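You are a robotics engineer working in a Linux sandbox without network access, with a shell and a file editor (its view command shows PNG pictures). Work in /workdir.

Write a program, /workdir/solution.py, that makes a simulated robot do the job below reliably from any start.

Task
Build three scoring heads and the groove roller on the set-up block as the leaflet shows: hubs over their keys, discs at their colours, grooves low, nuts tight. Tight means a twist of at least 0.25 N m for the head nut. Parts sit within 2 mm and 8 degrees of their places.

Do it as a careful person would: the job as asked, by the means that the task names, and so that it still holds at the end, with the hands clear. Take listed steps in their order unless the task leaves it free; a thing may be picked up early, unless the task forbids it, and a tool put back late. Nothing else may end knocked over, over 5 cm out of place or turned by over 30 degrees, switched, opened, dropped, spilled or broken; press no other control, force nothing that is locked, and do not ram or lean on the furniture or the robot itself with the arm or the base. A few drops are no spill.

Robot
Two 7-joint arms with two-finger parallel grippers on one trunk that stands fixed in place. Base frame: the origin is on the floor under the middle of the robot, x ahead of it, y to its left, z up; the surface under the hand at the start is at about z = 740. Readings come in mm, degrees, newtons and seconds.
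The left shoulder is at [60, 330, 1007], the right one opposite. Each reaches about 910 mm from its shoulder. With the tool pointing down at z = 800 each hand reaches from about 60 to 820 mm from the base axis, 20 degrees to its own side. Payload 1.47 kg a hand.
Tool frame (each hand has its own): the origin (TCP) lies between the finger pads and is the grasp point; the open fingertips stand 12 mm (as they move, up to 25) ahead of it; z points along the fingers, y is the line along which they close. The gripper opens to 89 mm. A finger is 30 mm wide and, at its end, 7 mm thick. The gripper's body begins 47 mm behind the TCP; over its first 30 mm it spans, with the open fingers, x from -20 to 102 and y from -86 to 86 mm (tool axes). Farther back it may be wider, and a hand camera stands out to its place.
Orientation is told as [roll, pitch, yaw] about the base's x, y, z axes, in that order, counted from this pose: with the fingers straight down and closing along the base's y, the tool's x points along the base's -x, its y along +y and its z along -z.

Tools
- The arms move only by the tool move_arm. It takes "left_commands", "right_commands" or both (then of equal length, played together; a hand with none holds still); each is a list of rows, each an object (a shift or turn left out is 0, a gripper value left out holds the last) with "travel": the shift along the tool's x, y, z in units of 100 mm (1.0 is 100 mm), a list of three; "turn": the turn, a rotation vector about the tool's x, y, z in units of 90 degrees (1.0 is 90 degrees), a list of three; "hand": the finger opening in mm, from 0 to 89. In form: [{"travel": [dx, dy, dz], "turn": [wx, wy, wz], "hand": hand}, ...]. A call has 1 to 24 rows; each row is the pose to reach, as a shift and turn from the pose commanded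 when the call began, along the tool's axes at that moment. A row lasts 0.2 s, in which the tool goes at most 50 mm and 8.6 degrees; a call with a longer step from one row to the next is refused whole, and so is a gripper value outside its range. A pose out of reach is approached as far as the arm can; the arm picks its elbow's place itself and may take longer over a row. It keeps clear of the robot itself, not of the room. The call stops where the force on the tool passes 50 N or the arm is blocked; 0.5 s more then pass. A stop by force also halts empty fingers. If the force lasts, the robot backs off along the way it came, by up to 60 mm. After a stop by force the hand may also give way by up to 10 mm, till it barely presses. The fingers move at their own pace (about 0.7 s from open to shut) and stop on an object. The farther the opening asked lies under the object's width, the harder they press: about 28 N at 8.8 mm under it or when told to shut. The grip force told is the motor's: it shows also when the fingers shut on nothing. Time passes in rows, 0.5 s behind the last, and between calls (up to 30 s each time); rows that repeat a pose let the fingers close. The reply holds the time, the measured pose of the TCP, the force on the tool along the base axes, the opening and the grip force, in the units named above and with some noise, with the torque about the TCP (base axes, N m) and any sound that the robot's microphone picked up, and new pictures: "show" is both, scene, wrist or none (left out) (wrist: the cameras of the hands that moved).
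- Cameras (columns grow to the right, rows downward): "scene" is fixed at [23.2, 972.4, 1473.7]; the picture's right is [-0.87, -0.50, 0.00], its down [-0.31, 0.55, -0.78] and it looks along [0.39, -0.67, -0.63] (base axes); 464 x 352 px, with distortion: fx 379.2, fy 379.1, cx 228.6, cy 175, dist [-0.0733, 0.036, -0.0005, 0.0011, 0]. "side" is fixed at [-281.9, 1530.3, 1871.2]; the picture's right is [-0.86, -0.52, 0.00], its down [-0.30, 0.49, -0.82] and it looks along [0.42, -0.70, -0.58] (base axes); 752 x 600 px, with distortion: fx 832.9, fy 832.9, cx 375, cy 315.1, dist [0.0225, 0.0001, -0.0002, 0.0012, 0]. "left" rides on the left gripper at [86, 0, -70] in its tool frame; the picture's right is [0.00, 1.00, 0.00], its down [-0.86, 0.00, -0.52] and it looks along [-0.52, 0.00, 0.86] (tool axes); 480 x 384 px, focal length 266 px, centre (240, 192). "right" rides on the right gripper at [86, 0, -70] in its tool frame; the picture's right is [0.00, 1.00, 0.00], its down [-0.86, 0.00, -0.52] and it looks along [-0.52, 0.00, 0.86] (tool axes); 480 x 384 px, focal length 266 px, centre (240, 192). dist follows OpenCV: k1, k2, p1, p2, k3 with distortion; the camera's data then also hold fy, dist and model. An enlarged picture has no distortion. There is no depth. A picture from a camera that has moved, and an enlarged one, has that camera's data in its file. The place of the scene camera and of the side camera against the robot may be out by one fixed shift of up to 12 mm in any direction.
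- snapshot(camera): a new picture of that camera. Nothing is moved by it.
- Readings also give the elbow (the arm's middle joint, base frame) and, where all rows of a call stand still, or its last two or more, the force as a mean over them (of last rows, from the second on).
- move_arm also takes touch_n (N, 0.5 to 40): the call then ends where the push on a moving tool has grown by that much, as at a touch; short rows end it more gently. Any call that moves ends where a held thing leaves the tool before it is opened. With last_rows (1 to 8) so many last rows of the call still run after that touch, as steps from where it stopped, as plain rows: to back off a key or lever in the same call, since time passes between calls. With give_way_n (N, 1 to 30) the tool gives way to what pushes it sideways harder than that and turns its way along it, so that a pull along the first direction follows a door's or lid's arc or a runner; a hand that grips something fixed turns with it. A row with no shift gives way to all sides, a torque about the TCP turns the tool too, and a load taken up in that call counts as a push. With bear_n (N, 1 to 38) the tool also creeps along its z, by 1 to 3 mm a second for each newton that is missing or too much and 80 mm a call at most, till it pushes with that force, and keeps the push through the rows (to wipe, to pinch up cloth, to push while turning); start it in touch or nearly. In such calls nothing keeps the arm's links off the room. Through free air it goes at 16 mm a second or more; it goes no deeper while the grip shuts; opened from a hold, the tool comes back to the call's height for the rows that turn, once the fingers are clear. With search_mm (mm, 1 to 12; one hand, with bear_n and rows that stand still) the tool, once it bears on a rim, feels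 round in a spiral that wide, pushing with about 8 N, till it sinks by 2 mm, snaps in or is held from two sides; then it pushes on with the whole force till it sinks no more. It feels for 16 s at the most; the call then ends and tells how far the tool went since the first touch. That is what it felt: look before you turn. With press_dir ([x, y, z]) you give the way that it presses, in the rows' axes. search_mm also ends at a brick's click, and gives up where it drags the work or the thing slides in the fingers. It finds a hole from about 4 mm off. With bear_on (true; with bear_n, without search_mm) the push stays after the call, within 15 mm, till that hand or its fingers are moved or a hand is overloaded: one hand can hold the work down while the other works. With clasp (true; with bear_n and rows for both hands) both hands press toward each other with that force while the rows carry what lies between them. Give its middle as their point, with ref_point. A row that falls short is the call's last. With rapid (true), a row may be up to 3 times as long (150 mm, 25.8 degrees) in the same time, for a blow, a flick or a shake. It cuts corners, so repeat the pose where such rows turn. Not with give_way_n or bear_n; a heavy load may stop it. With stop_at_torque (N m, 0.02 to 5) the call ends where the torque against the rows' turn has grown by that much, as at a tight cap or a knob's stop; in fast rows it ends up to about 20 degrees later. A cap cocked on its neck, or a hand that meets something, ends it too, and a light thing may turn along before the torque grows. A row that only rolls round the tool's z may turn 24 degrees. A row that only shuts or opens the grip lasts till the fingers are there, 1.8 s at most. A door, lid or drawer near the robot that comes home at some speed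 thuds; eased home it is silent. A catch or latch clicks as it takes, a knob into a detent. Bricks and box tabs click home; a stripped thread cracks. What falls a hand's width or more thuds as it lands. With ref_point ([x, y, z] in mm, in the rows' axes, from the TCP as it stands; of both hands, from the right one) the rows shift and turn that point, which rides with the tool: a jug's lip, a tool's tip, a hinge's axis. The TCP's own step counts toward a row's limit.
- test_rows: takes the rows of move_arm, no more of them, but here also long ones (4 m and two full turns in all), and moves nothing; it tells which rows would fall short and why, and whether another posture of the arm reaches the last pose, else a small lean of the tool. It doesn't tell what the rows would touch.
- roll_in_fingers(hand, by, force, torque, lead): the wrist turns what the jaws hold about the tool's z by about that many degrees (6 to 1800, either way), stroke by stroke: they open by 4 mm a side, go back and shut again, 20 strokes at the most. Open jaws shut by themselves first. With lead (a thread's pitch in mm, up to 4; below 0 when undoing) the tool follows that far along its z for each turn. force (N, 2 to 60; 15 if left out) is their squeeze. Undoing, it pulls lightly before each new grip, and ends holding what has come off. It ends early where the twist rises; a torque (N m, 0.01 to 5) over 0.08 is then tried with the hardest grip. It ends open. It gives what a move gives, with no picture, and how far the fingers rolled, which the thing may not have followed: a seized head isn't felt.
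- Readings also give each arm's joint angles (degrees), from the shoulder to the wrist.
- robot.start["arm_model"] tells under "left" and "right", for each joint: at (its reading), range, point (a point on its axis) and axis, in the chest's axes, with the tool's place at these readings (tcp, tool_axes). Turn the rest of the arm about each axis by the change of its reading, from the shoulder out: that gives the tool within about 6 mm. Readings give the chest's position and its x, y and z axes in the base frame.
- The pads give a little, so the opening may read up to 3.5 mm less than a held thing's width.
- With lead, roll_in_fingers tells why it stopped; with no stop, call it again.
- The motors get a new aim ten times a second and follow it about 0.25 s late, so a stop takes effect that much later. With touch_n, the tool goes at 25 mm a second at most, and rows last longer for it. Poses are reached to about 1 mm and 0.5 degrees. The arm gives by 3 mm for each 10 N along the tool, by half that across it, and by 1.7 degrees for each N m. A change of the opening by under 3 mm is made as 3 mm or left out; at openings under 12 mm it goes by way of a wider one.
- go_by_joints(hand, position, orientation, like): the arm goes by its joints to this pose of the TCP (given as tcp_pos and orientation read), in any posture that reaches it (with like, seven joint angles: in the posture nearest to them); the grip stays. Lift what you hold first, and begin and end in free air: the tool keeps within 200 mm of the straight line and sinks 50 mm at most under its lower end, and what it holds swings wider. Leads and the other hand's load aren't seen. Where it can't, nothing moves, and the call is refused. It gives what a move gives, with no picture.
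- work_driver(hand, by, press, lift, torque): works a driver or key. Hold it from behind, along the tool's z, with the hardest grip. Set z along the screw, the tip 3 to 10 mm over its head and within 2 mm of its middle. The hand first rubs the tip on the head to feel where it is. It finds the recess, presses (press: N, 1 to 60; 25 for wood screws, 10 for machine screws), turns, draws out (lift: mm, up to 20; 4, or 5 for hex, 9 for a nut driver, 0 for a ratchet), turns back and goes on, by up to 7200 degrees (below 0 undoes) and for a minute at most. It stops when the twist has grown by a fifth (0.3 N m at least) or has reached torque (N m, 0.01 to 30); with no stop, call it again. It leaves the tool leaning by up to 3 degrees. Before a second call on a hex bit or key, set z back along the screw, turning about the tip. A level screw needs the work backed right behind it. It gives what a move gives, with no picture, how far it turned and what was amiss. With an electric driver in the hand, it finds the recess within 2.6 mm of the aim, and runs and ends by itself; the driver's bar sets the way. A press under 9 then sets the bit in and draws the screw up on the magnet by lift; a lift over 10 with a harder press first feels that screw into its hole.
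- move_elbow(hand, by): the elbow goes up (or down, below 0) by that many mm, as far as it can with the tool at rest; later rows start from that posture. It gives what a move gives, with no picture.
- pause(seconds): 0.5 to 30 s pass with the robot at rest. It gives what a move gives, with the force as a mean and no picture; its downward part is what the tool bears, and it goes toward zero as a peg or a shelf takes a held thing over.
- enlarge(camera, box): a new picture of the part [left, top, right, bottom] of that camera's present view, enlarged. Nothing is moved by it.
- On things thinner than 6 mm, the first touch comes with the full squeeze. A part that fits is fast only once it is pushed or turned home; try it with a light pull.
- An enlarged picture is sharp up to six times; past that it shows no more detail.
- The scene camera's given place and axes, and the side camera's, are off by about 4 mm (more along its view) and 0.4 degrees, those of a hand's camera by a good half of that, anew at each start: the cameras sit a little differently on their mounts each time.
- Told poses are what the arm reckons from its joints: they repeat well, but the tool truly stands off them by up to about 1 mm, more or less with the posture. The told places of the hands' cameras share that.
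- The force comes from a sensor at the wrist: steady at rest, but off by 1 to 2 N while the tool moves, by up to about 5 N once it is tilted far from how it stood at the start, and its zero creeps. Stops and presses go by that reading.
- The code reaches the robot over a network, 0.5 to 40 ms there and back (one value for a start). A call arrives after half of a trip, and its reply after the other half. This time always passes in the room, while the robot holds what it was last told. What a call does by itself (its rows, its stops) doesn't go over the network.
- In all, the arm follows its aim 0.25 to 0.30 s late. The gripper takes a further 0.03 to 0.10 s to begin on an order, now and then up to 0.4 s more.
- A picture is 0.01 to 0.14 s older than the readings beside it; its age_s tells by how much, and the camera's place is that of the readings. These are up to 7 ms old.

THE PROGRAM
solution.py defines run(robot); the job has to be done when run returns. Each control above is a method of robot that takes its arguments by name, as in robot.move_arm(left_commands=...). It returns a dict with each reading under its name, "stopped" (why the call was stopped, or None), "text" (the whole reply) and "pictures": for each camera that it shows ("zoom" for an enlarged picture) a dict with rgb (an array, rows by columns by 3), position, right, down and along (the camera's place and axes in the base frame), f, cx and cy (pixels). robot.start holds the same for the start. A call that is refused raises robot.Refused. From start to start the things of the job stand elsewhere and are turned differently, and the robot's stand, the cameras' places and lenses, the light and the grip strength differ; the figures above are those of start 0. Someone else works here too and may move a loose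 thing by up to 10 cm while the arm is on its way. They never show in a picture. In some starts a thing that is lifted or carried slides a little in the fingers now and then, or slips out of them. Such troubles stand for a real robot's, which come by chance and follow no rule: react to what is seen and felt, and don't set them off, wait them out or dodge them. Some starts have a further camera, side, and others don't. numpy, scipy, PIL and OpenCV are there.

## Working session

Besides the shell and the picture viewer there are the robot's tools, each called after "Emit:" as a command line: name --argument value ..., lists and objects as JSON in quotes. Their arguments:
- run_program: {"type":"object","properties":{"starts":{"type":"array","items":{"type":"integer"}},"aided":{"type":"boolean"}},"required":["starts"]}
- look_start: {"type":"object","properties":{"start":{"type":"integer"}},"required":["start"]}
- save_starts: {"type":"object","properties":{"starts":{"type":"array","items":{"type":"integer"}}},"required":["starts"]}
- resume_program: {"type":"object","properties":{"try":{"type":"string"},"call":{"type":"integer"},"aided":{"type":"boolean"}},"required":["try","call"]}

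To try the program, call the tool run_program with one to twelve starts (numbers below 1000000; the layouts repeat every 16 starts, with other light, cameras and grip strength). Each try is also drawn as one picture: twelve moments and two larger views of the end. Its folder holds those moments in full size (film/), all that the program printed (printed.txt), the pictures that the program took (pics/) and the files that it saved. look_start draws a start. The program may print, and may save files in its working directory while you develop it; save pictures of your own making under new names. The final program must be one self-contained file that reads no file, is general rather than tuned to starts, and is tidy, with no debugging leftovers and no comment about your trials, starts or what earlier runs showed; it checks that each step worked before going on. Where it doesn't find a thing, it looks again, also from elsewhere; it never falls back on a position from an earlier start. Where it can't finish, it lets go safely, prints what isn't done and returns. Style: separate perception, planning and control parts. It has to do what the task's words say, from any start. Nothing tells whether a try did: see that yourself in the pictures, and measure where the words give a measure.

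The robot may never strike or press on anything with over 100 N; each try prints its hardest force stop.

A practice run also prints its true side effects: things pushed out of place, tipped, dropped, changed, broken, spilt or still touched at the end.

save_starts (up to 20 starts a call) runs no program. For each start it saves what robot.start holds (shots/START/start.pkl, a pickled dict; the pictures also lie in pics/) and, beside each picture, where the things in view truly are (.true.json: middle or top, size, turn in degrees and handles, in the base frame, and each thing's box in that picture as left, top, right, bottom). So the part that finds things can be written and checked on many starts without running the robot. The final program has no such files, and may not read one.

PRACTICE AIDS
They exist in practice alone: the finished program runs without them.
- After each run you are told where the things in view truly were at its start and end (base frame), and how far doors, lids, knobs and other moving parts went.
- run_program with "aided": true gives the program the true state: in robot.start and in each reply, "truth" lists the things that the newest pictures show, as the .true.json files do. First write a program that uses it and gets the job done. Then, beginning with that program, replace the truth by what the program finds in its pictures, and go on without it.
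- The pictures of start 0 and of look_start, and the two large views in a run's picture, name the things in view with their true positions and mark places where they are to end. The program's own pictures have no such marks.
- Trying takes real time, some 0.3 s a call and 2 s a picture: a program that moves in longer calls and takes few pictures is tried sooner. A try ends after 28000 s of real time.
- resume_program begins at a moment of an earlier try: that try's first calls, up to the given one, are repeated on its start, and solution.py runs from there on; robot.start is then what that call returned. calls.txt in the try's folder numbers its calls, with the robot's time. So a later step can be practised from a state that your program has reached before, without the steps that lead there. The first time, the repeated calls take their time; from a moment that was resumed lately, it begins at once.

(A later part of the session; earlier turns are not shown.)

```bash
cd /workdir; cat src/c_planning.py src/d_control.py
```

```text
# ======================================================================================
# Planning
# ======================================================================================

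@dataclass(eq=False)
class Part:
    """A part as last seen."""

    kind: Kind
    top: np.ndarray
    axis: np.ndarray = field(default_factory=UP.copy)
    keyway: float = None    # of a hub: the direction of its keyway, were it stood upright
    on_boss: bool = False

    def lies_low(self):
        """Whether it is a thin ring with no room under its edge for the fingertips."""
        return self.kind.shape.thin and not self.on_boss

    def lowest_z(self):
        return self.top[2] + self.kind.shape.rims(self.axis)[:, 2].min()

    def bulk(self):
        """The top and the radius of an upright cylinder around it."""
        rims = self.top + self.kind.shape.rims(self.axis)
        middle = self.top - self.axis * self.kind.shape.height / 2
        return np.r_[middle[:2], rims[:, 2].max()], apart(rims, middle).max()


@dataclass(eq=False)
class Peg:
    """A peg of the block with the parts fitted on it so far."""

    name: str
    top: np.ndarray
    length: float
    fitted: list = field(default_factory=list)
    tight: bool = False

    def takes_next(self, kind):
        return not any(part.kind is kind for part in self.fitted[-1:])

    def entry_z(self):
        """The height at which the next part meets the peg, or the hub or sleeve that sits on it."""
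        return self.fitted[0].top[2] if self.fitted else self.top[2]

    def seat(self, shape):
        """Where the top of the next part comes to lie."""
        below = self.fitted[0].kind.shape.shoulder if self.fitted else 0
        below += sum(part.kind.shape.height for part in self.fitted[1:])
        return self.top + (below + shape.height - self.length) * UP

    def has_caught(self, part):
        """Whether a part lies over this peg, home or not."""
        return apart(part.top, self.top) < 6 and lean_of(part.axis) < 20

    def is_home(self, part):
        seat = self.seat(part.kind.shape)
        return apart(part.top, seat) < 2.5 and abs(part.top[2] - seat[2]) < 1.8 and lean_of(part.axis) < 3


class Bench:
    """What is known of the workplace, and how high it is built up at each spot."""

    CLUTTER_HEIGHT = 25
    LEAFLET_SLOPE = 2.5
    LEAFLET_HEIGHT = 280

    def __init__(self):
        self.grid = Grid((100, -900), (1200, 1000), 3)
        self.z = NOMINAL_BENCH_Z
        self.middle = None      # the middle one of the short pegs
        self.front = 180.0      # the direction in which the block's labels and keys face
        self.pegs = {}
        self.parts = []
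        self.bosses = []
        self.lost = []          # parts that are no longer where they were last seen
        self.bare = np.zeros(self.grid.shape, bool)

    def beside_block(self, behind, left, height=0):
        """A place counted from the foot of the middle peg."""
        return np.r_[self.middle[:2], self.z + height] - behind * heading(self.front) - left * heading(self.front + 90)

    def block_offsets(self, places):
        """How far places are behind and left of the middle peg."""
        offsets = np.asarray(places)[..., :2] - self.middle[:2]
        return -offsets @ heading(self.front)[:2], -offsets @ heading(self.front + 90)[:2]

    def on_block(self, places, margin=0):
        behind, left = self.block_offsets(places)
        return (np.abs(behind - 41) < 93 + margin) & (np.abs(left) < 135 + margin)

    def supports(self, place):
        """The heights at which a part may rest flat at a place."""
        return self.z + np.array([BLOCK_HEIGHT] if self.on_block(place) else [0, BOSS_HEIGHT])

    def leaflets(self):
        """The cells beyond the block where no bench shows: leaflets on their stands, and the wall."""
        covered = ~self.bare & (self.block_offsets(self.grid.xy)[0] > 131)
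        return cv2.morphologyEx(covered.astype(np.uint8), cv2.MORPH_OPEN, np.ones((31, 31), np.uint8)) > 0

    def standing(self, without=()):
        """The top and radius of each peg and part, but for the pegs and parts given."""
        pegs = [peg for peg in self.pegs.values() if peg not in without]
        parts = [part for part in self.parts if part not in without] + [part for peg in pegs for part in peg.fitted]
        return [(peg.top, PEG.radius) for peg in pegs] + [part.bulk() for part in parts]

    def near_way(self, start, goal):
        """The taller parts that stand so near a way that they would block it if someone had shifted them."""
        way = np.linspace(start, goal, 20)
        return [part for part in self.parts if not part.kind.raised and apart(part.top, way).min() < 190]

    def free_spots(self, room):
        """The cells with this much bare bench all around."""
        free = self.bare & ~self.on_block(self.grid.xy)
        for top, radius in self.standing():
            free &= apart(self.grid.xy, top) > radius + 10
        free = cv2.medianBlur(free.astype(np.uint8), 3)
        return self.grid.xy[cv2.distanceTransform(free, cv2.DIST_L2, 5) * self.grid.cell > room]

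    def heights(self, without=(), clutter=True, margin=6):
        """The height map, with a margin around everything."""
        if self.middle is None:
            return np.full(self.grid.shape, self.z + 100, np.float32)
        depth = np.cumsum(self.leaflets(), axis=0) * self.grid.cell
        heights = self.z + np.minimum(self.LEAFLET_SLOPE * depth, self.LEAFLET_HEIGHT)
        if clutter:
            heights = np.maximum(heights, self.z + self.CLUTTER_HEIGHT * ~self.bare)
        heights[self.on_block(self.grid.xy)] = self.z + BLOCK_HEIGHT
        for top, radius in self.standing(without) + [(top, BOSS_RADIUS) for top in self.bosses]:
            under = apart(self.grid.xy, top) < radius
            heights[under] = np.maximum(heights[under], top[2])
        return cv2.dilate(heights.astype(np.float32), self.grid.brush(margin))

    def harm(self, radius):
        """How bad each spot is for a part of this radius to fall on: flat ground is best, other parts are worst."""
        block = self.on_block(self.grid.xy)
        taken = np.any([apart(self.grid.xy, top) < size for top, size in self.standing()], axis=0)
        off_bench, off_block, near_things = (cv2.dilate(mask.astype(np.float32), self.grid.brush(radius + 6))
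                                             for mask in (block | ~self.bare, ~block, taken))
        return cv2.blur(1 + 3 * off_bench * off_block + 12 * near_things, (7, 7))


class ArmModel:
    """The kinematics of one arm, with its elbow straight up."""

    WRIST_TO_TCP = 247

    def __init__(self, start, side):
        model = start["arm_model"][side]
        chest, axes = np.array(start["chest position"]), np.array(start["chest axes"])
        self.sign = 1 if side == "left" else -1
        self.known_joints = np.array(model["at"])
        self.points = chest + np.array(model["point"]) @ axes
        self.axes = unit(np.array(model["axis"]) @ axes)
        self.tcp = chest + np.array(model["tcp"]) @ axes
        self.tool = (np.array(model["tool_axes"]) @ axes).T
        self.shoulder = self.points[0]

    def bearing(self, place):
        return direction_of(np.asarray(place)[..., :2] - self.shoulder[:2])

    def middle_yaw(self, place):
        """The yaw at which the wrist joint stands in the middle of its range."""
        return self.bearing(place) + 180 * self.sign

    def forward(self, joints):
        """For rows of joint angles: the TCP, the tool's axes, and each joint's point and axis."""
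        turn, shift = np.tile(np.eye(3), (len(joints), 1, 1)), np.zeros((len(joints), 3))
        points, axes = [], []
        for point, axis, angle in zip(self.points, self.axes, np.radians(joints - self.known_joints).T):
            points.append(turn @ point + shift)
            axes.append(turn @ axis)
            turn = turn @ Rotation.from_rotvec(angle[:, None] * axis).as_matrix()
            shift = points[-1] - turn @ point
        return turn @ self.tcp + shift, turn @ self.tool, np.stack(points, 1), np.stack(axes, 1)

    def solve(self, poses):
        """The joint angles for rows of poses, and by how much each pose is missed."""
        goal = tool_axes(poses)
        wrist = poses[:, :3] - self.WRIST_TO_TCP * goal[:, :, 2]
        joints = np.tile([0, 30, 0, 100, 0, 50, 0.0], (len(poses), 1))
        joints[:, 0] = -self.sign * self.bearing(wrist)
        joints[:, 6] = self.sign * (poses[:, 5] - self.middle_yaw(wrist))
        for _ in range(18):
            tcp, tool, points, axes = self.forward(joints)
            twist = Rotation.from_matrix(goal @ tool.transpose(0, 2, 1)).as_rotvec()
            miss = np.hstack([poses[:, :3] - tcp, 300 * twist])
            jacobian = np.concatenate([np.cross(axes, tcp[:, None] - points), 300 * axes], 2)
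            jacobian[:, 2] = 0
            normal = jacobian @ jacobian.transpose(0, 2, 1) + 30 * np.eye(7)
            step = np.linalg.solve(normal, jacobian @ miss[..., None])[..., 0]
            joints += np.degrees(step * np.minimum(1, 0.3 / (np.abs(step).max(1, keepdims=True) + 1e-9)))
            joints[:, 3] = np.clip(joints[:, 3], 30, 178)
        return joints, np.linalg.norm(miss, axis=1)

    def strain(self, poses, limit=1.0):
        """How near each pose takes the arm to its limits: 0 at ease, infinite past them."""
        joints, miss = self.solve(poses.reshape(-1, 6))
        nearness = np.stack([(50 - joints[:, 3]) / 17, (joints[:, 3] - 135) / 20, (30 - joints[:, 5]) / 20,
                             (joints[:, 5] - 95) / 10, (np.abs(joints[:, 6]) - 155) / 14])
        strain = (np.maximum(nearness, 0) ** 2).sum(0)
        return np.where((miss < 1) & (nearness.max(0) < limit), strain, np.inf).reshape(poses.shape[:-1])


def box_points(xs, ys, zs):
    return np.stack(np.meshgrid(xs, ys, zs), -1).reshape(-1, 3)


def gripper_points(opening):
    """Points on the outside of the gripper, in the tool frame."""
    tips, roots = np.moveaxis(finger_corners(opening), 1, 0)
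    fingers = np.linspace(tips, roots, 6).reshape(-1, 3)
    knuckles = box_points([-20, 0, 20], np.linspace(-1, 1, 9) * (42 + opening / 2), [-47, -77])
    camera = box_points(np.linspace(40, 102, 4), np.linspace(-45, 45, 5), [-47, -90])
    wrist = np.concatenate([55 * heading(np.arange(0, 360, 30)) + z * UP for z in (-110, -180, -250)])
    return np.concatenate([fingers, fingers * [0, 1, 1], knuckles, camera, wrist])


def placed(poses, points):
    """Where points of the tool frame are at each pose: [..., point, xyz]."""
    return poses[..., None, :3] + points @ np.swapaxes(tool_axes(poses.reshape(-1, 6)), 1, 2).reshape(*poses.shape[:-1], 3, 3)


def headroom(grid, heights, poses, points):
    """For each pose, the least height of the points over the height map."""
    places = placed(poses, points)
    return (places[..., 2] - grid.read(heights, places)).min(-1)


def pose_with(point_in_tool, place, angles):
    """The poses with these [roll, pitch, yaw] that put a point of the tool frame at a place."""
    poses = np.concatenate([np.zeros(angles.shape), angles], -1).astype(float)
    axes = tool_axes(poses.reshape(-1, 6)).reshape(*poses.shape[:-1], 3, 3)
    poses[..., :3] = place - (axes @ np.asarray(point_in_tool)[..., None])[..., 0]
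    return poses


def raised(poses, by):
    return poses + np.r_[0, 0, by, 0, 0, 0]


def angle_choices(arm, place, pitches):
    """The [roll, pitch, yaw] to choose from at a place: [pitch, yaw, angle]."""
    return np.stack(np.broadcast_arrays(0.0, np.array(pitches)[:, None], yaw_choices(arm, place)), -1)


@dataclass
class Hold:
    """How a part lies in a hand: its top, axis and keyway in the tool frame."""

    part: Part
    top: np.ndarray
    axis: np.ndarray
    keyway: np.ndarray = None

    def poses(self, top, yaws, axis=UP):
        """The poses that hold the part with its top at a place; the yaws are those it would have upright."""
        x, y, z = FINGERS_DOWN @ self.axis
        upright = np.stack(np.broadcast_arrays(np.degrees(np.arctan2(y, z)), -np.degrees(np.arcsin(x)), yaws), -1)
        turned = Rotation.from_matrix(frame_about(axis)) * Rotation.from_euler("xyz", upright, degrees=True)
        return pose_with(self.top, top, upright + wrap(turned.as_euler("xyz", degrees=True) - upright))

    def grasps(self, yaws):
        """The poses that take the part where it is, with the fingertips no lower than what it rests on."""
        part = self.part
        poses = self.poses(part.top, yaws, part.axis)
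        if not part.on_boss:
            tips = placed(poses, finger_corners(part.kind.shape.grip_width)[:, 0].reshape(-1, 3))
            poses[..., 2] += np.maximum(part.lowest_z() - 0.7 - tips[..., 2].min(-1), 0)
        return poses

    def keyway_at_yaw_zero(self):
        return direction_of(tool_axes(self.poses(self.part.top, 0.0)) @ self.keyway)

    def points(self):
        """Points on the part's outside, in the tool frame."""
        rims = self.part.kind.shape.rims(self.axis)
        return self.top + np.concatenate([rims, (rims + np.outer(rims @ self.axis, self.axis)) / 2])


def intended_hold(part, pitch):
    """The hold with the tool pitched so far; the further it is, the nearer the pads' lower corners are to the axis.

    A ring that lies low is taken with those corners alone, as level fingertips ride up over it.
    """
    shape = part.kind.shape
    axis = tool_axes([0, 0, 0, 0, pitch, 0]).T @ UP
    crossing = -11.5 * np.sign(pitch) if part.lies_low() else np.clip(-0.35 * pitch, -11, 11)
    corner_drop = (PAD_HALF_WIDTH - abs(crossing)) * abs(axis[0])
    return Hold(part, [crossing, 0, tip_reach(shape.grip_width)] + (shape.grip_depth - corner_drop) * axis, axis)


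def stance_costs(arm, bench, heights, shape, poses, lift):
    """What it costs to stand at each pose with the fingers open around a shape, coming down from so far above."""
    points = gripper_points(shape.approach_opening)
    room = headroom(bench.grid, heights, poses, points[points[:, 2] < -10])
    tips = placed(poses, points[points[:, 2] >= -10])
    on_clutter = (tips[..., 2] < bench.z + 10) & ~bench.grid.read(bench.bare, tips)
    cost = np.maximum(15 - room, 0) / 5 + 12 * on_clutter.mean(-1) + np.abs(poses[:, 3]) / 3
    possible = (room > 0) & (tips[..., 2] > bench.grid.read(heights, tips) - 1).all(-1) & (np.abs(poses[:, 3]) < 25)
    cost[~possible] = np.inf
    if possible.any():
        cost[possible] += arm.strain(np.stack([poses[possible], raised(poses[possible], lift)])).max(0)
    return cost


def yaw_choices(arm, place):
    return arm.middle_yaw(place) + np.arange(-175, 176, 5)


@dataclass
class Carry:
    """A way to take a part from where it is to a goal."""

    cost: float
    hold: Hold
    pick_yaw: float
    goal: np.ndarray
    goal_yaw: float


def plan_carry(arm, bench, part, goals, pitches, peg=None):
    """The best way to take the part to one of the goals (tops, the preferred ones first), or None."""
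    heights = bench.heights((part,), clutter=False, margin=3)
    shape, pick_yaws = part.kind.shape, yaw_choices(arm, part.top)
    pitches = [pitch for pitch in pitches if pitch or not part.lies_low()]
    holds = [intended_hold(part, pitch) for pitch in pitches]
    picks = [stance_costs(arm, bench, heights, shape, hold.grasps(pick_yaws), 60) + abs(pitch) / 8
             for hold, pitch in zip(holds, pitches)]
    best = None
    for hold, pick in sorted(zip(holds, picks), key=lambda choice: choice[1].min()):
        for rank, goal in enumerate(goals):
            if pick.min() + rank / 4 >= (best.cost if best else np.inf):
                break
            goal_yaws = yaw_choices(arm, goal)
            lift = peg.entry_z() + shape.height + 10 - goal[2] if peg else 40
            turns = goal_yaws - pick_yaws[:, None]
            release = raised(hold.poses(goal, goal_yaws), (lift - 12 if peg else 4) * shape.thin)
            cost = pick[:, None] + stance_costs(arm, bench, heights, shape, release, lift) + np.abs(turns) / 90 + rank / 4
            if peg and shape is HUB:
                cost[np.abs(wrap(part.keyway + turns - bench.front)) > 2.51] = np.inf
            if peg:
                wanted = arm.bearing(goal) + (115 if shape is NUT else 25)
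                cost += np.abs(goal_yaws - wanted) / (5 if shape is NUT else 60)
            i, j = np.unravel_index(cost.argmin(), cost.shape)
            if cost[i, j] < (best.cost if best else np.inf):
                best = Carry(cost[i, j], hold, pick_yaws[i], goal, goal_yaws[j])
    return best


def plan_set_down_spots(bench, part, towards, arm):
    """Free places on the bench, within easy reach of an arm, on the part's way towards a place: its tops there."""
    spots = bench.free_spots(part.kind.shape.radius + 22)
    spots = spots[(np.abs(apart(spots, arm.shoulder) - 490) < 180) & (bench.block_offsets(spots)[0] < 110)]
    chosen = []
    for spot in spots[np.argsort(apart(spots, part.top) + apart(spots, towards))]:
        if len(chosen) < 12 and all(apart(spot, other) > 45 for other in chosen):
            chosen.append(np.r_[spot, bench.z + part.kind.shape.height])
    return chosen


def plan_view(arm, bench, place, distance, yaw, slant=28):
    """A pose from which the hand camera sees a place, with about this yaw.

    The slant is the angle between the line of sight and the fingers.
    """
    sight = CAMERA_PLACE + distance * np.array([-np.sin(np.radians(slant)), 0, np.cos(np.radians(slant))])
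    poses = pose_with(sight, place, angle_choices(arm, place, [-30, -20, -10, 0, 15]))
    cost = arm.strain(poses) + np.abs(poses[..., 4]) / 15 + np.abs(poses[..., 5] - yaw) / 30
    cost[headroom(bench.grid, bench.heights(), poses, gripper_points(FULL_OPENING)) < 15] = np.inf
    if np.isinf(cost.min()):
        raise Setback("no pose to look from")
    return poses.reshape(-1, 6)[cost.argmin()]


def plan_search(bench, near):
    """Where to look for a part, and with what turn of the wrist: around a place, then all over the bench."""
    near = np.r_[near[:2], bench.z]
    around = [near + 120 * heading(angle) for angle in range(0, 360, 60)]
    all_over = [bench.beside_block(behind, left) for behind in range(-150, 340, 120) for left in range(-540, 450, 120)
                if behind < 120 or left < -150]
    all_over.sort(key=lambda spot: apart(spot, near))
    return [(spot + 12 * UP, turn) for spots, turns in (([near], (-150, -60, 30, 120)), (around, (-150, -30, 90)), (all_over, (-150, 0)))
            for turn in turns for spot in spots]


def between(start, goal, step=45.0, turn=8.0):
    """Evenly spaced poses that lead from start to goal."""
    change = goal - start
    count = max(np.linalg.norm(change[:3]) / step, np.linalg.norm(change[3:]) / turn, 1)
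    return start + change * np.linspace(0, 1, int(np.ceil(count)) + 1)[1:, None]


def plan_route(arm, bench, start, goal, points, clearance, lowest=0):
    """Corner poses from start to goal: up, across no higher than needed, and down."""
    heights = np.maximum(bench.heights(), lowest)
    middle = (start + goal) / 2
    inward = np.r_[-heading(arm.bearing(middle)), 0, 0, 0]
    sideways = np.r_[heading(arm.bearing(middle) + 90), 0, 0, 0]
    detours = [[middle + back * inward + side * sideways] for back in (0, 80, 180, -80) for side in (0, -100, 100)]
    for back, level in itertools.product((80, 180), (1, 0)):
        drawn_back = [end + back * np.r_[-heading(arm.bearing(end)), 0, 0, 0] for end in (start, goal)]
        detours.append([pose * [1, 1, 1, 1, level, 1] for pose in drawn_back])
    routes = []
    for detour in detours:
        corners = np.array([start, *detour, goal])
        path = np.concatenate([between(a, b, 10, 4) for a, b in zip(corners, corners[1:])])
        floor = (path[:, 2] - headroom(bench.grid, heights, path, points)).max() + clearance
        corners[:, 2] = np.maximum(corners[:, 2], floor)
        corners = np.array([start, *corners, goal])
        effort = np.linalg.norm(np.diff(corners[:, :3], axis=0) * [1, 1, 3], axis=1).sum()
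        routes.append((effort + 20 * len(detour), corners))
    for _, corners in sorted(routes, key=lambda route: route[0]):
        path = np.concatenate([between(a, b) for a, b in zip(corners, corners[1:])])
        within_reach = np.isfinite(arm.strain(path, limit=1.4))
        if within_reach[within_reach.argmax():].all():
            return corners[1:]
    raise Setback("no way there")


def least_harmful_path(arm, bench, radius, start, goal):
    """The level corners from start to goal between which a part that slipped would come to least harm."""
    lattice = Grid(np.minimum(start, goal) - 100, np.maximum(start, goal) + 100, 20).xy.reshape(-1, 2)
    reach = max(apart(start, arm.shoulder), apart(goal, arm.shoulder), 600)
    nodes = np.vstack([start, goal, lattice[apart(lattice, arm.shoulder) < reach]])
    lengths = apart(nodes[:, None], nodes)
    costs = np.zeros(lengths.shape)
    i, j = np.nonzero(lengths < 75)
    costs[i, j] = bench.grid.read(bench.harm(radius), np.linspace(nodes[i], nodes[j], 9)).mean(0) * lengths[i, j] + 4
    onward = dijkstra(costs, indices=1, return_predecessors=True)[1]
    order = [0]
    while onward[order[-1]] >= 0:
        order.append(onward[order[-1]])
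    return nodes[order]


def plan_low_route(arm, bench, hold, start, goal, clearance=6):
    """Poses that carry a part from start to goal close over the ground, so that it cannot fall far."""
    shape = hold.part.kind.shape
    corners = least_harmful_path(arm, bench, shape.radius, *placed(np.array([start, goal]), hold.top[None])[:, 0, :2])
    along = np.r_[0, np.cumsum(apart(corners[1:], corners[:-1]))]
    shares = np.linspace(0, 1, 2 + int(max(along[-1] / 10, np.linalg.norm(goal[3:] - start[3:]) / 5)))
    tops = np.stack([*(np.interp(shares * along[-1], along, corners[:, k]) for k in (0, 1)), 0 * shares], -1)
    poses = pose_with(hold.top, tops, start[3:] + np.outer(shares, goal[3:] - start[3:]))
    points = np.vstack([gripper_points(shape.grip_width), hold.points()])
    needed = poses[:, 2] - headroom(bench.grid, bench.heights(), poses, points) + clearance
    steps_away = np.abs(np.subtract.outer(np.arange(len(poses)), np.arange(len(poses))))
    poses[:, 2] = (needed - 20 * np.maximum(steps_away - 1, 0)).max(1)
    within_reach = np.isfinite(arm.strain(poses, limit=1.4))
    if len(corners) < 2 or not within_reach[within_reach.argmax():].all():
        return plan_route(arm, bench, start, goal, points, clearance)
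    return np.vstack([poses, goal])


# ======================================================================================
# Control
# ======================================================================================

class Hand:
    """One arm with its gripper and camera."""

    ROWS_PER_CALL = 20

    def __init__(self, robot, side):
        self.robot, self.side = robot, side
        self.arm = ArmModel(robot.start, side)
        self.mount = np.zeros(6)
        self.reply = robot.start
        self.calibrated = False
        self.bench_colour = None
        self.hold = None

    def reading(self, name):
        return np.array(self.reply[f"{self.side}_{name}"], float)

    @property
    def pose(self):
        pose = np.r_[self.reading("tcp_pos"), self.reading("orientation")]
        rough_yaw = self.arm.middle_yaw(pose) + self.arm.sign * self.reading("joint angles")[6]
        pose[5] = rough_yaw + wrap(pose[5] - rough_yaw)
        return pose

    @property
    def opening(self):
        return float(self.reading("opening"))

    def play(self, poses, opening=None, **options):
        """Runs through the poses; returns why it was stopped, or None."""
        origin = self.pose
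        for first in range(0, len(poses), self.ROWS_PER_CALL):
            batch, axes = poses[first:first + self.ROWS_PER_CALL], tool_axes(origin)
            shifts = (batch[:, :3] - origin[:3]) @ axes / 100
            turns = Rotation.from_matrix(axes.T @ tool_axes(batch)).as_rotvec(degrees=True) / 90
            rows = [{"travel": shift, "turn": turn} for shift, turn in zip(shifts.tolist(), turns.tolist())]
            if opening is not None:
                rows[0]["hand"] = float(np.clip(opening, 0, FULL_OPENING))
            self.reply = self.robot.move_arm(**{f"{self.side}_commands": rows}, **options)
            if self.reply["stopped"]:
                return self.reply["stopped"]
            origin = batch[-1]
        return None

    def shift(self, change, step=20.0, **options):
        """Moves straight by a change of pose; returns why it was stopped, or None."""
        return self.play(between(self.pose, self.pose + change, step), **options)

    def move(self, corners, step=45.0, opening=None):
        """Moves through free air by way of the corner poses and makes sure of arriving."""
        corners = np.vstack([self.pose, corners])
        poses = np.concatenate([between(a, b, step) for a, b in zip(corners, corners[1:])])
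        stopped = self.play(np.vstack([poses, poses[-1]]), opening)
        miss = self.pose - corners[-1]
        if stopped or np.linalg.norm(miss[:3]) > 12 or np.abs(miss[3:]).max() > 4:
            raise Setback(f"the {self.side} hand did not arrive ({stopped or 'out of reach'})")

    def settle(self, pose, within=0.35):
        """Comes to a nearby pose as exactly as the arm can."""
        for _ in range(4):
            miss = np.abs(self.pose - pose)
            if np.hypot(*miss[:2]) < within and miss[2] < 2 * within and miss[3:].max() < 2 * within:
                break
            self.move(pose, step=10)

    def lower(self, by, step, force):
        """Goes straight down until the tool meets this force; returns how far short it stopped."""
        goal = self.pose[2] - by
        self.shift(np.r_[0, 0, -by, 0, 0, 0], step, touch_n=force)
        return self.pose[2] - goal

    def is_holding(self):
        return -4 < self.opening - self.hold.part.kind.shape.grip_width < 2

    def check_grip(self):
        """Makes sure that the part is still between the fingers, and notes where that is."""
        part = self.hold.part
        part.top, part.axis = placed(self.pose, self.hold.top[None])[0], tool_axes(self.pose) @ self.hold.axis
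        if not self.is_holding():
            raise Setback(f"the {part.kind.name} is not in the {self.side} hand")

    def raise_elbow(self):
        if abs(self.reading("joint angles")[2]) > 30:
            self.reply = self.robot.move_elbow(hand=self.side, by=300)

    def set_opening(self, opening):
        self.play(np.tile(self.pose, (3, 1)), opening)

    def view(self, picture, calibrated=True):
        fingers = placed(self.pose, finger_corners(self.opening).reshape(-1, 3)).reshape(2, -1, 3)
        return View(picture, self.mount * calibrated, fingers)

    def look(self):
        return self.view(self.robot.snapshot(camera=self.side)["pictures"][self.side])

    def look_at(self, place, radius, calibrated=True):
        """An enlarged picture of the surroundings of a place."""
        sight = (place - self.pose[:3]) @ tool_axes(self.pose) - CAMERA_PLACE
        right, down, depth = CAMERA_AXES @ sight
        picture = self.robot.start["pictures"][self.side]
        size = np.array(picture["rgb"].shape[1::-1])
        half = size / size[1] * np.clip(picture["f"] * radius / depth, size[1] / 12, size[1] / 2)
        middle = np.clip(size / 2 + picture["f"] * np.array([right, down]) / depth, half, size - half)
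        box = [int(round(edge)) for edge in (*(middle - half), *(middle + half))]
        return self.view(self.robot.enlarge(camera=self.side, box=box)["pictures"]["zoom"], calibrated)
```

```bash
cd /workdir; cat src/b_perception.py
```

```text
# ======================================================================================
# Perception
# ======================================================================================

class Grid:
    """A level raster over the bench: rows run along x, columns along y."""

    def __init__(self, low, high, cell):
        self.low, self.cell = np.array(low, float), cell
        self.xy = np.stack(np.meshgrid(*(np.arange(a, b, cell) for a, b in zip(low, high)), indexing="ij"), -1)
        self.shape = self.xy.shape[:2]

    def at_height(self, z):
        return np.dstack([self.xy, np.full(self.shape, z)])

    def brush(self, radius):
        size = 2 * int(radius / self.cell) + 1
        return cv2.getStructuringElement(cv2.MORPH_ELLIPSE, (size, size))

    def read(self, raster, places):
        index = np.round((np.asarray(places)[..., :2] - self.low) / self.cell).astype(int)
        index = np.clip(index, 0, np.array(self.shape) - 1)
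        return raster[index[..., 0], index[..., 1]]


class View:
    """A picture with its camera, corrected by the camera's mounting error."""

    def __init__(self, picture, mount, fingers=()):
        self.rgb = picture["rgb"]
        self.focal = picture["f"]
        self.centre = np.array([picture["cx"], picture["cy"]]) - 0.5
        told = Rotation.from_matrix(np.stack([picture["right"], picture["down"], picture["along"]], 1))
        self.origin = picture["position"] + told.apply(mount[:3])
        self.axes = (told * Rotation.from_rotvec(mount[3:], degrees=True)).as_matrix()
        self._smoothed = {}
        self.clear = np.ones(self.rgb.shape[:2], np.uint8)
        self.clear[:3] = self.clear[-3:] = self.clear[:, :3] = self.clear[:, -3:] = 0
        for corners in fingers:
            cv2.fillConvexPoly(self.clear, cv2.convexHull(self.project(corners).astype(np.int32)), 0)

    def project(self, points):
        local = (points - self.origin) @ self.axes
        return self.centre + self.focal * local[..., :2] / np.maximum(local[..., 2:], 1)

    def along_sight(self, point, z):
        """The place at height z that shows where the point does."""
        return self.origin + (point - self.origin) * (z - self.origin[2]) / (point[..., 2:] - self.origin[2])

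    def pixel_size(self, point):
        return np.linalg.norm(point - self.origin) / self.focal

    def smoothed(self, sigma):
        """The blurred picture, with its dark tones spread."""
        if sigma not in self._smoothed:
            self._smoothed[sigma] = cv2.GaussianBlur(16 * np.sqrt(self.rgb.astype(np.float32)), (0, 0), sigma)
        return self._smoothed[sigma]

    def sample(self, image, points, interpolation=cv2.INTER_LINEAR):
        """The image's values where a list or raster of points shows."""
        pixels = self.project(points).astype(np.float32)
        if pixels.ndim == 2:
            return cv2.remap(image, pixels[None], None, interpolation)[0]
        return cv2.remap(image, pixels, None, interpolation)

    def colours(self, points):
        return self.sample(self.rgb, points).astype(np.float32)

    def sees(self, points):
        return self.sample(self.clear, points, cv2.INTER_NEAREST) > 0


@dataclass
class Fit:
    """A shape laid over a picture: its top's middle, its axis, and the share of its edges found."""

    top: np.ndarray
    axis: np.ndarray
    quality: float


def hidden(shape, points, eye):
    """Which points the shape itself hides from the eye, both given in the shape's frame."""
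    steps = np.r_[-1 if shape.matt else 0.25, 0.5, 1, np.arange(1.5, 90, 1.5)]
    rays = points[:, None] + unit(eye - points)[:, None] * steps[:, None]
    radius, height = np.hypot(rays[..., 0], rays[..., 1]), rays[..., 2]
    inside = [(height > low) & (height < high) & (radius > inner + 0.05) & (radius < outer - 0.05)
              for low, high, inner, outer in shape.solids]
    return np.any(inside, axis=(0, 2))


def outline(shape, view, top, axis, count=90):
    """Points on the shape's visible edges (from its top), their tangents and their weights."""
    frame = frame_about(axis)
    angles = np.linspace(0, 360, count, endpoint=False)
    edges = shape.edges + shape.fine_edges
    points = np.concatenate([radius * heading(angles) + height * UP for radius, height, _ in edges])
    tangents = np.tile(heading(angles + 90), (len(edges), 1))
    weights = np.repeat([weight for _, _, weight in edges], count)
    shown = ~hidden(shape, points, (view.origin - top) @ frame) & view.sees(top + points @ frame.T)
    return points[shown] @ frame.T, tangents[shown] @ frame.T, weights[shown]


def nearest_edges(view, points, tangents, reach):
    """Looks across each outline point for an edge: its pixel, its normal and its strength."""
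    pixels = view.project(points)
    along = unit(view.project(points + 0.1 * tangents) - pixels)
    normals = along[:, ::-1] * [1, -1]
    steps = np.arange(-reach - 1.5, reach + 1.6, 0.5)
    lines = [(pixels + shift * along)[:, None] + normals[:, None] * steps[:, None] for shift in (-3, -1, 1, 3)]
    profile = np.mean([cv2.remap(view.smoothed(1.2), line.astype(np.float32), None, cv2.INTER_LINEAR,
                                 borderMode=cv2.BORDER_REPLICATE) for line in lines], axis=0)
    slope = np.linalg.norm(profile[:, 4:] - profile[:, :-4], axis=2) / 2
    before, here, after, steps = slope[:, :-2], slope[:, 1:-1], slope[:, 2:], steps[3:-3]
    merit = ((here >= after) & (here > before)) * here / (here + 4) * np.exp(-0.5 * (steps / reach) ** 2)
    best = np.arange(len(points)), merit.argmax(1)
    before, here, after = before[best], here[best], after[best]
    offset = steps[best[1]] + 0.5 * np.clip(0.5 * (before - after) / np.minimum(before - 2 * here + after, -1e-6), -1, 1)
    return pixels + normals * offset[:, None], normals, (merit[best] > 0) * here ** 2 / (here ** 2 + 4)


def slide_onto_edges(shape, view, top, axis, span):
    """Shifts the shape across its axis, by up to span, to where its outline meets most edges."""
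    points, tangents, weights = outline(shape, view, top, axis, 48)
    if len(points) < 10:
        return top
    along = unit(view.project(top + points + 0.1 * tangents) - view.project(top + points))[..., None]
    while span > 0.7:
        step = span / 8
        sigma = round(max(1.2, 0.7 * step / view.pixel_size(top)), 1)
        offsets = np.linspace(-span, span, 17)
        shifts = np.stack(np.meshgrid(offsets, offsets), -1).reshape(-1, 2) @ frame_about(axis).T[:2]
        du, dv = (view.sample(cv2.Sobel(view.smoothed(sigma), cv2.CV_32F, *order) * sigma / 8,
                              top + points + shifts[:, None]) for order in ((1, 0), (0, 1)))
        across = np.linalg.norm(du * along[:, 1] - dv * along[:, 0], axis=2)
        lengthwise = np.linalg.norm(du * along[:, 0] + dv * along[:, 1], axis=2)
        edge = np.maximum(across - lengthwise, 0)
        top = top + shifts[((edge / (edge + 5)) @ weights).argmax()]
        span = 1.5 * step
    return top


def fit_shape(shape, view, top, axis=UP, span=6, freedom=3):
    """Fits a shape near the given place. Freedom 2 shifts it across its axis, 3 also along it, 5 also tilts it."""
    top = slide_onto_edges(shape, view, np.array(top, float), axis, span)
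    pixel = view.pixel_size(top)
    for reach in (1.2, 0.9, 0.6, 0.4, 0.4, 0.4):
        reach = max(reach, 2 * pixel)
        points, tangents, weights = outline(shape, view, top, axis)
        if len(points) < 30:
            return Fit(top, axis, 0.0)
        found, normals, strength = nearest_edges(view, top + points, tangents, reach / pixel)
        frame = frame_about(axis).T
        motions = [*frame, np.cross(frame[0], points) / 25, np.cross(frame[1], points) / 25][:freedom]
        start, *moved = (((view.project(top + points + 0.01 * motion) - found) * normals).sum(1) * pixel
                         for motion in [0, *motions])
        jacobian = (np.array(moved) - start).T / 0.01
        change = np.zeros(5)
        for _ in range(8):
            miss = start + jacobian @ change[:freedom]
            trusted = jacobian.T * weights * strength / (1 + (4 * miss / reach) ** 2)
            change[:freedom] = np.linalg.solve(trusted @ jacobian + 1e-3 * np.eye(freedom), -trusted @ start)
        top = top + change[:3] @ frame
        axis = Rotation.from_rotvec(change[3:] @ frame[:2] / 25).apply(axis)
    return Fit(top, axis, float(np.average(strength * (np.abs(miss) < max(0.2, pixel)), weights=weights)))


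def fit_leaning(shape, view, top, axis, span):
    """Fits a shape with the given axis, or with another if the picture speaks clearly for that."""
    as_expected = fit_shape(shape, view, top, axis, span)
    free = fit_shape(shape, view, as_expected.top, axis, span=0, freedom=5)
    margin = -0.05 if shape is SLEEVE else 0.06
    return free if free.quality > as_expected.quality + margin else as_expected


def fit_held(shape, view, top, axis, hinge):
    """Fits a shape that may have slid between the pads, or swung about the line along which they close."""
    as_expected = fit_leaning(shape, view, top, axis, 3)
    pivot = top - axis * min(shape.grip_depth, shape.height) / 2
    turns = Rotation.from_rotvec(np.outer(np.arange(-30, 31, 6), hinge), degrees=True)
    fits = [fit_shape(shape, view, pivot + turn.apply(top - pivot) + rise * axis, turn.apply(axis), 10, freedom=5)
            for turn in turns for rise in (-6, 0, 6)]
    plausible = [fit for fit in fits if abs((fit.top - top) @ hinge) < 3 and abs((fit.axis - axis) @ hinge) < 0.1
                 and fit.axis @ unit(view.origin - fit.top) > 0.25]
    best = max(plausible, key=lambda fit: fit.quality, default=as_expected)
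    return best if best.quality > as_expected.quality + 0.06 else as_expected


def colourfulness(rgb):
    """How yellow, red and blue the colours are, each from 0 to 1."""
    red, green, blue = np.moveaxis(rgb, -1, 0)
    leads = {"yellow": np.minimum(red, 1.15 * green) - blue - 2 * np.abs(red - 1.15 * green),
             "red": red - np.maximum(green, blue) - 2 * np.maximum(green - blue, 0),
             "blue": blue - np.maximum(red, green) + 0.5 * np.minimum(green - red, blue - green)}
    return {name: np.clip(lead / (rgb.max(-1) + 20), 0, 1) for name, lead in leads.items()}


def peaks(score, grid, count, spacing):
    """The highest local maxima of a raster, as (value, place)."""
    size = int(spacing / grid.cell) | 1
    tops = (score >= cv2.dilate(score, np.ones((size, size), np.uint8))) & (score > 0)
    values, places = score[tops], grid.xy[tops]
    return [(values[i], places[i]) for i in np.argsort(-values)[:count]]


def find_labels(view):
    """Finds the row of three coloured labels on the block: (score, {colour: place}), best first."""
    grid = Grid((250, -600), (1000, 800), 2)
    plane = grid.at_height(NOMINAL_BENCH_Z + BLOCK_HEIGHT)
    bars = {}
    for name, amount in colourfulness(view.colours(plane)).items():
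        mean = cv2.blur(amount, (25, 5))
        beside = np.max([np.roll(mean, shift, 0) for shift in (-9, 9, -18, -27)], axis=0)
        bars[name] = peaks(mean - 2 * beside, grid, 6, 50)
    rows = []
    for trio in itertools.product(*bars.values()):
        places = np.array(sorted((place for _, place in trio), key=lambda place: place[1]))
        steps = np.diff(places, axis=0)
        if np.abs(np.linalg.norm(steps, axis=1) - LABEL_SPACING).max() < 14 and abs(steps[0, 0] - steps[1, 0]) < 10:
            rows.append((min(value for value, _ in trio), {name: place for name, (_, place) in zip(bars, trio)}))
    return sorted(rows, key=lambda row: -row[0])


def edge_directions(view, plane):
    """The picture's edges laid on a plane: their doubled angle as a complex number, zero where there is none."""
    image = cv2.GaussianBlur(view.sample(view.smoothed(0.6), plane), (0, 0), 0.7)
    dx, dy = (cv2.Sobel(image, cv2.CV_32F, *order) / 8 for order in ((0, 1), (1, 0)))
    return ((dx + 1j * dy) ** 2).sum(2) * view.sees(plane) / ((dx * dx + dy * dy).sum(2) + 30)


def match_outline(edges, offsets, tangents, weights):
    """For each cell, how well the edges follow an outline laid around it; offsets are in cells."""
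    half = int(np.abs(offsets).max()) + 4
    stamp = np.zeros((2 * half + 1, 2 * half + 1), complex)
    np.add.at(stamp, tuple(np.round(offsets[:, :2] + half).astype(int).T),
              -weights * np.exp(2j * np.radians(direction_of(tangents))) / weights.sum())
    return sum(cv2.filter2D(np.float32(part(edges)), -1, cv2.GaussianBlur(np.float32(part(stamp)), (0, 0), 0.9),
                            borderType=cv2.BORDER_CONSTANT) for part in (np.real, np.imag))


def circle_scores(shape, view, grid, top_z):
    """For each cell, how well the picture's edges match the upright shape standing there."""
    circle = heading(np.arange(0, 360, 2))
    scores = [match_outline(edge_directions(view, grid.at_height(top_z + height)), circle * radius / grid.cell,
                            np.cross(UP, circle), np.ones(len(circle))) for radius, height, _ in shape.edges]
    return np.average(scores, axis=0, weights=[weight for _, _, weight in shape.edges]).astype(np.float32)


def likely_places(view, grid, bench_z, kinds):
    """Where a wide picture may show upright parts of these kinds: their tops, likeliest first."""
    found = []
    for shape, top_z in {(kind.shape, kind.laid_out_top(bench_z)) for kind in kinds}:
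        found += [(score, np.r_[place, top_z]) for score, place in peaks(circle_scores(shape, view, grid, top_z), grid, 14, 30)]
    return [top for score, top in sorted(found, key=lambda item: -item[0]) if score > 0.36]


def axis_choices(greatest_lean, step=8):
    """Directions spread evenly around the upright."""
    return [np.cos(np.radians(lean)) * UP + np.sin(np.radians(lean)) * heading(azimuth)
            for lean in range(0, greatest_lean + 1, step)
            for azimuth in np.linspace(0, 360, int(360 * np.sin(np.radians(lean)) / step) + 1, endpoint=False)]


def likely_poses(shape, view, place, span, floors):
    """Ways in which a shape may lie around a place, resting at one of the floors' heights; likeliest first."""
    grid = Grid(place[:2] - span - 50, place[:2] + span + 50, 1.2)
    edges = edge_directions(view, grid.at_height(place[2]))
    allowed = apart(grid.xy, place) < span
    guesses = []
    for axis, floor in itertools.product(axis_choices(48 if shape.thin else 120), floors):
        top = view.along_sight(place, floor - shape.rims(axis)[:, 2].min())
        points, tangents, weights = outline(shape, view, top, axis, 72)
        if axis @ unit(view.origin - top) < 0.3 or len(points) < 50:
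            continue
        here, ahead = (view.along_sight(top + points + shift, place[2]) for shift in (0, tangents))
        score = match_outline(edges, (here - place) / grid.cell, ahead - here, weights) * allowed
        guesses += [Fit(view.along_sight(np.r_[spot, place[2]], top[2]), axis, value * (1 - lean_of(axis) / 600))
                    for value, spot in peaks(score, grid, 6, 20)]
    return sorted(guesses, key=lambda guess: -guess.quality)


def face_colour(view, top, axis=UP):
    """The colour of the disc whose middle this is, or None if there is no disc."""
    face = top + 26 * heading(np.arange(0, 360, 10)) @ frame_about(axis).T
    amounts = {name: np.percentile(amount, 30) for name, amount in colourfulness(view.colours(face)).items()}
    name = max(amounts, key=amounts.get)
    return name if amounts[name] > 0.12 else None


def shows(kind, view, fit, least_quality):
    """Whether a fit has found a part of this kind."""
    return fit.quality > least_quality and (not kind.shape.thin or face_colour(view, fit.top, fit.axis) == kind.colour)


def identify(view, place, supports):
    """Which upright part an enlarged picture shows near a place: (kind, fit), or None."""
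    colour = face_colour(view, view.along_sight(place, max(supports)))
    best = None
    for kind in KINDS.values():
        if kind.colour == colour:
            tops = np.array(supports) + kind.shape.height
            fit = fit_shape(kind.shape, view, view.along_sight(place, tops.max() if kind.raised else tops.min()), span=12)
            if fit.quality > (best[1].quality if best else 0.52) and np.abs(tops - fit.top[2]).min() < 9:
                best = kind, fit
    return best


def keyway_direction(view, fit):
    """The way a hub's keyway points, from the notch in its rim and the black mark on its flange.

    Returns the direction as a vector, and how clearly it beats any other.
    """
    frame = frame_about(fit.axis)
    directions = heading(np.arange(360))
    darkness = np.zeros(360)
    for radii, height, half_width, weight in (((13.5, 14.1, 14.7), 0, 15, 1), ((20, 22, 24), -18, 5, 1.5)):
        points = np.concatenate([radius * directions + height * UP for radius in radii])
        shown = ~hidden(HUB, points, (view.origin - fit.top) @ frame) & view.sees(fit.top + points @ frame.T)
        brightness = np.log(view.colours(fit.top + points @ frame.T).sum(1) + 30).reshape(len(radii), 360)
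        shown = minimum_filter1d(shown.reshape(len(radii), 360), 2 * half_width + 11, mode="wrap")
        inside = uniform_filter1d(brightness, 2 * half_width + 1, mode="wrap")
        beside = [np.roll(uniform_filter1d(brightness, 5, mode="wrap"), side * (half_width + 3), 1) for side in (-1, 1)]
        darkness += weight * ((np.minimum(*beside) - inside) * shown).mean(0)
    best = darkness.argmax()
    offsets = wrap(np.arange(360) - best)
    crest = np.maximum(darkness - 0.6 * darkness[best], 1e-9) * (np.abs(offsets) < 12)
    return frame @ heading(best + np.average(offsets, weights=crest)), darkness[best] - darkness[np.abs(offsets) > 25].max()


def solve_mount(sightings, heights):
    """Finds a hand camera's mounting error from fits made with its told place.

    Each sighting is (name of a fixed thing, view, fitted place); heights are the things' true
    heights as far as known. Returns the error (a shift and a turn in the camera's axes), the
    things' places and how far each sighting disagrees.
    """
    names = list(dict.fromkeys(name for name, _, _ in sightings))

    def corrected(mount):
        turn = Rotation.from_rotvec(mount[3:], degrees=True)
        return np.array([view.origin + view.axes @ (mount[:3] + turn.apply((top - view.origin) @ view.axes))
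                         for _, view, top in sightings])

    def misses(unknowns):
        miss = corrected(unknowns[:6]) - unknowns[6:].reshape(-1, 3)[[names.index(name) for name, _, _ in sightings]]
        rays = unit(np.array([top - view.origin for _, view, top in sightings]))
        return miss - 0.7 * rays * (miss * rays).sum(1, keepdims=True)

    def surprises(unknowns):
        off_height = [unknowns[8 + 3 * names.index(name)] - z for name, z in heights.items()]
        return np.r_[misses(unknowns).ravel() / 0.25, np.array(off_height) / 0.1, unknowns[:6] / np.repeat([2.5, 0.25], 3)]

    rough = {name: top for name, _, top in sightings}
    solution = least_squares(surprises, np.r_[np.zeros(6), np.ravel([rough[name] for name in names])], loss="soft_l1").x
    return solution[:6], dict(zip(names, solution[6:].reshape(-1, 3))), np.linalg.norm(misses(solution), axis=1)


def tint(rgb):
    """Colour without brightness."""
    logs = np.log(rgb + 8)
    return logs - logs.mean(-1, keepdims=True)


def bare_bench(view, points, bench_colour):
    """At which of the points the picture shows the bench's own top."""
    rgb = view.sample(cv2.GaussianBlur(view.rgb, (0, 0), 1), points).astype(np.float32)
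    alike = np.linalg.norm(tint(rgb) - tint(bench_colour), axis=-1) < 0.45 * np.linalg.norm(tint(bench_colour))
    return view.sees(points) & alike & (rgb.sum(-1) > 0.5 * bench_colour.sum())


def looks_vacant(view, shape, top, axis, bench_colour):
    """Whether the picture shows mostly bench where a shape should stand; None if the place is out of sight."""
    points = top + np.concatenate([shape.rims(axis) * [scale, scale, 1] for scale in (1, 0.85)])
    seen = view.sees(points)
    return bool(bare_bench(view, points[seen], bench_colour).mean() > 0.5) if seen.mean() > 0.5 else None
```

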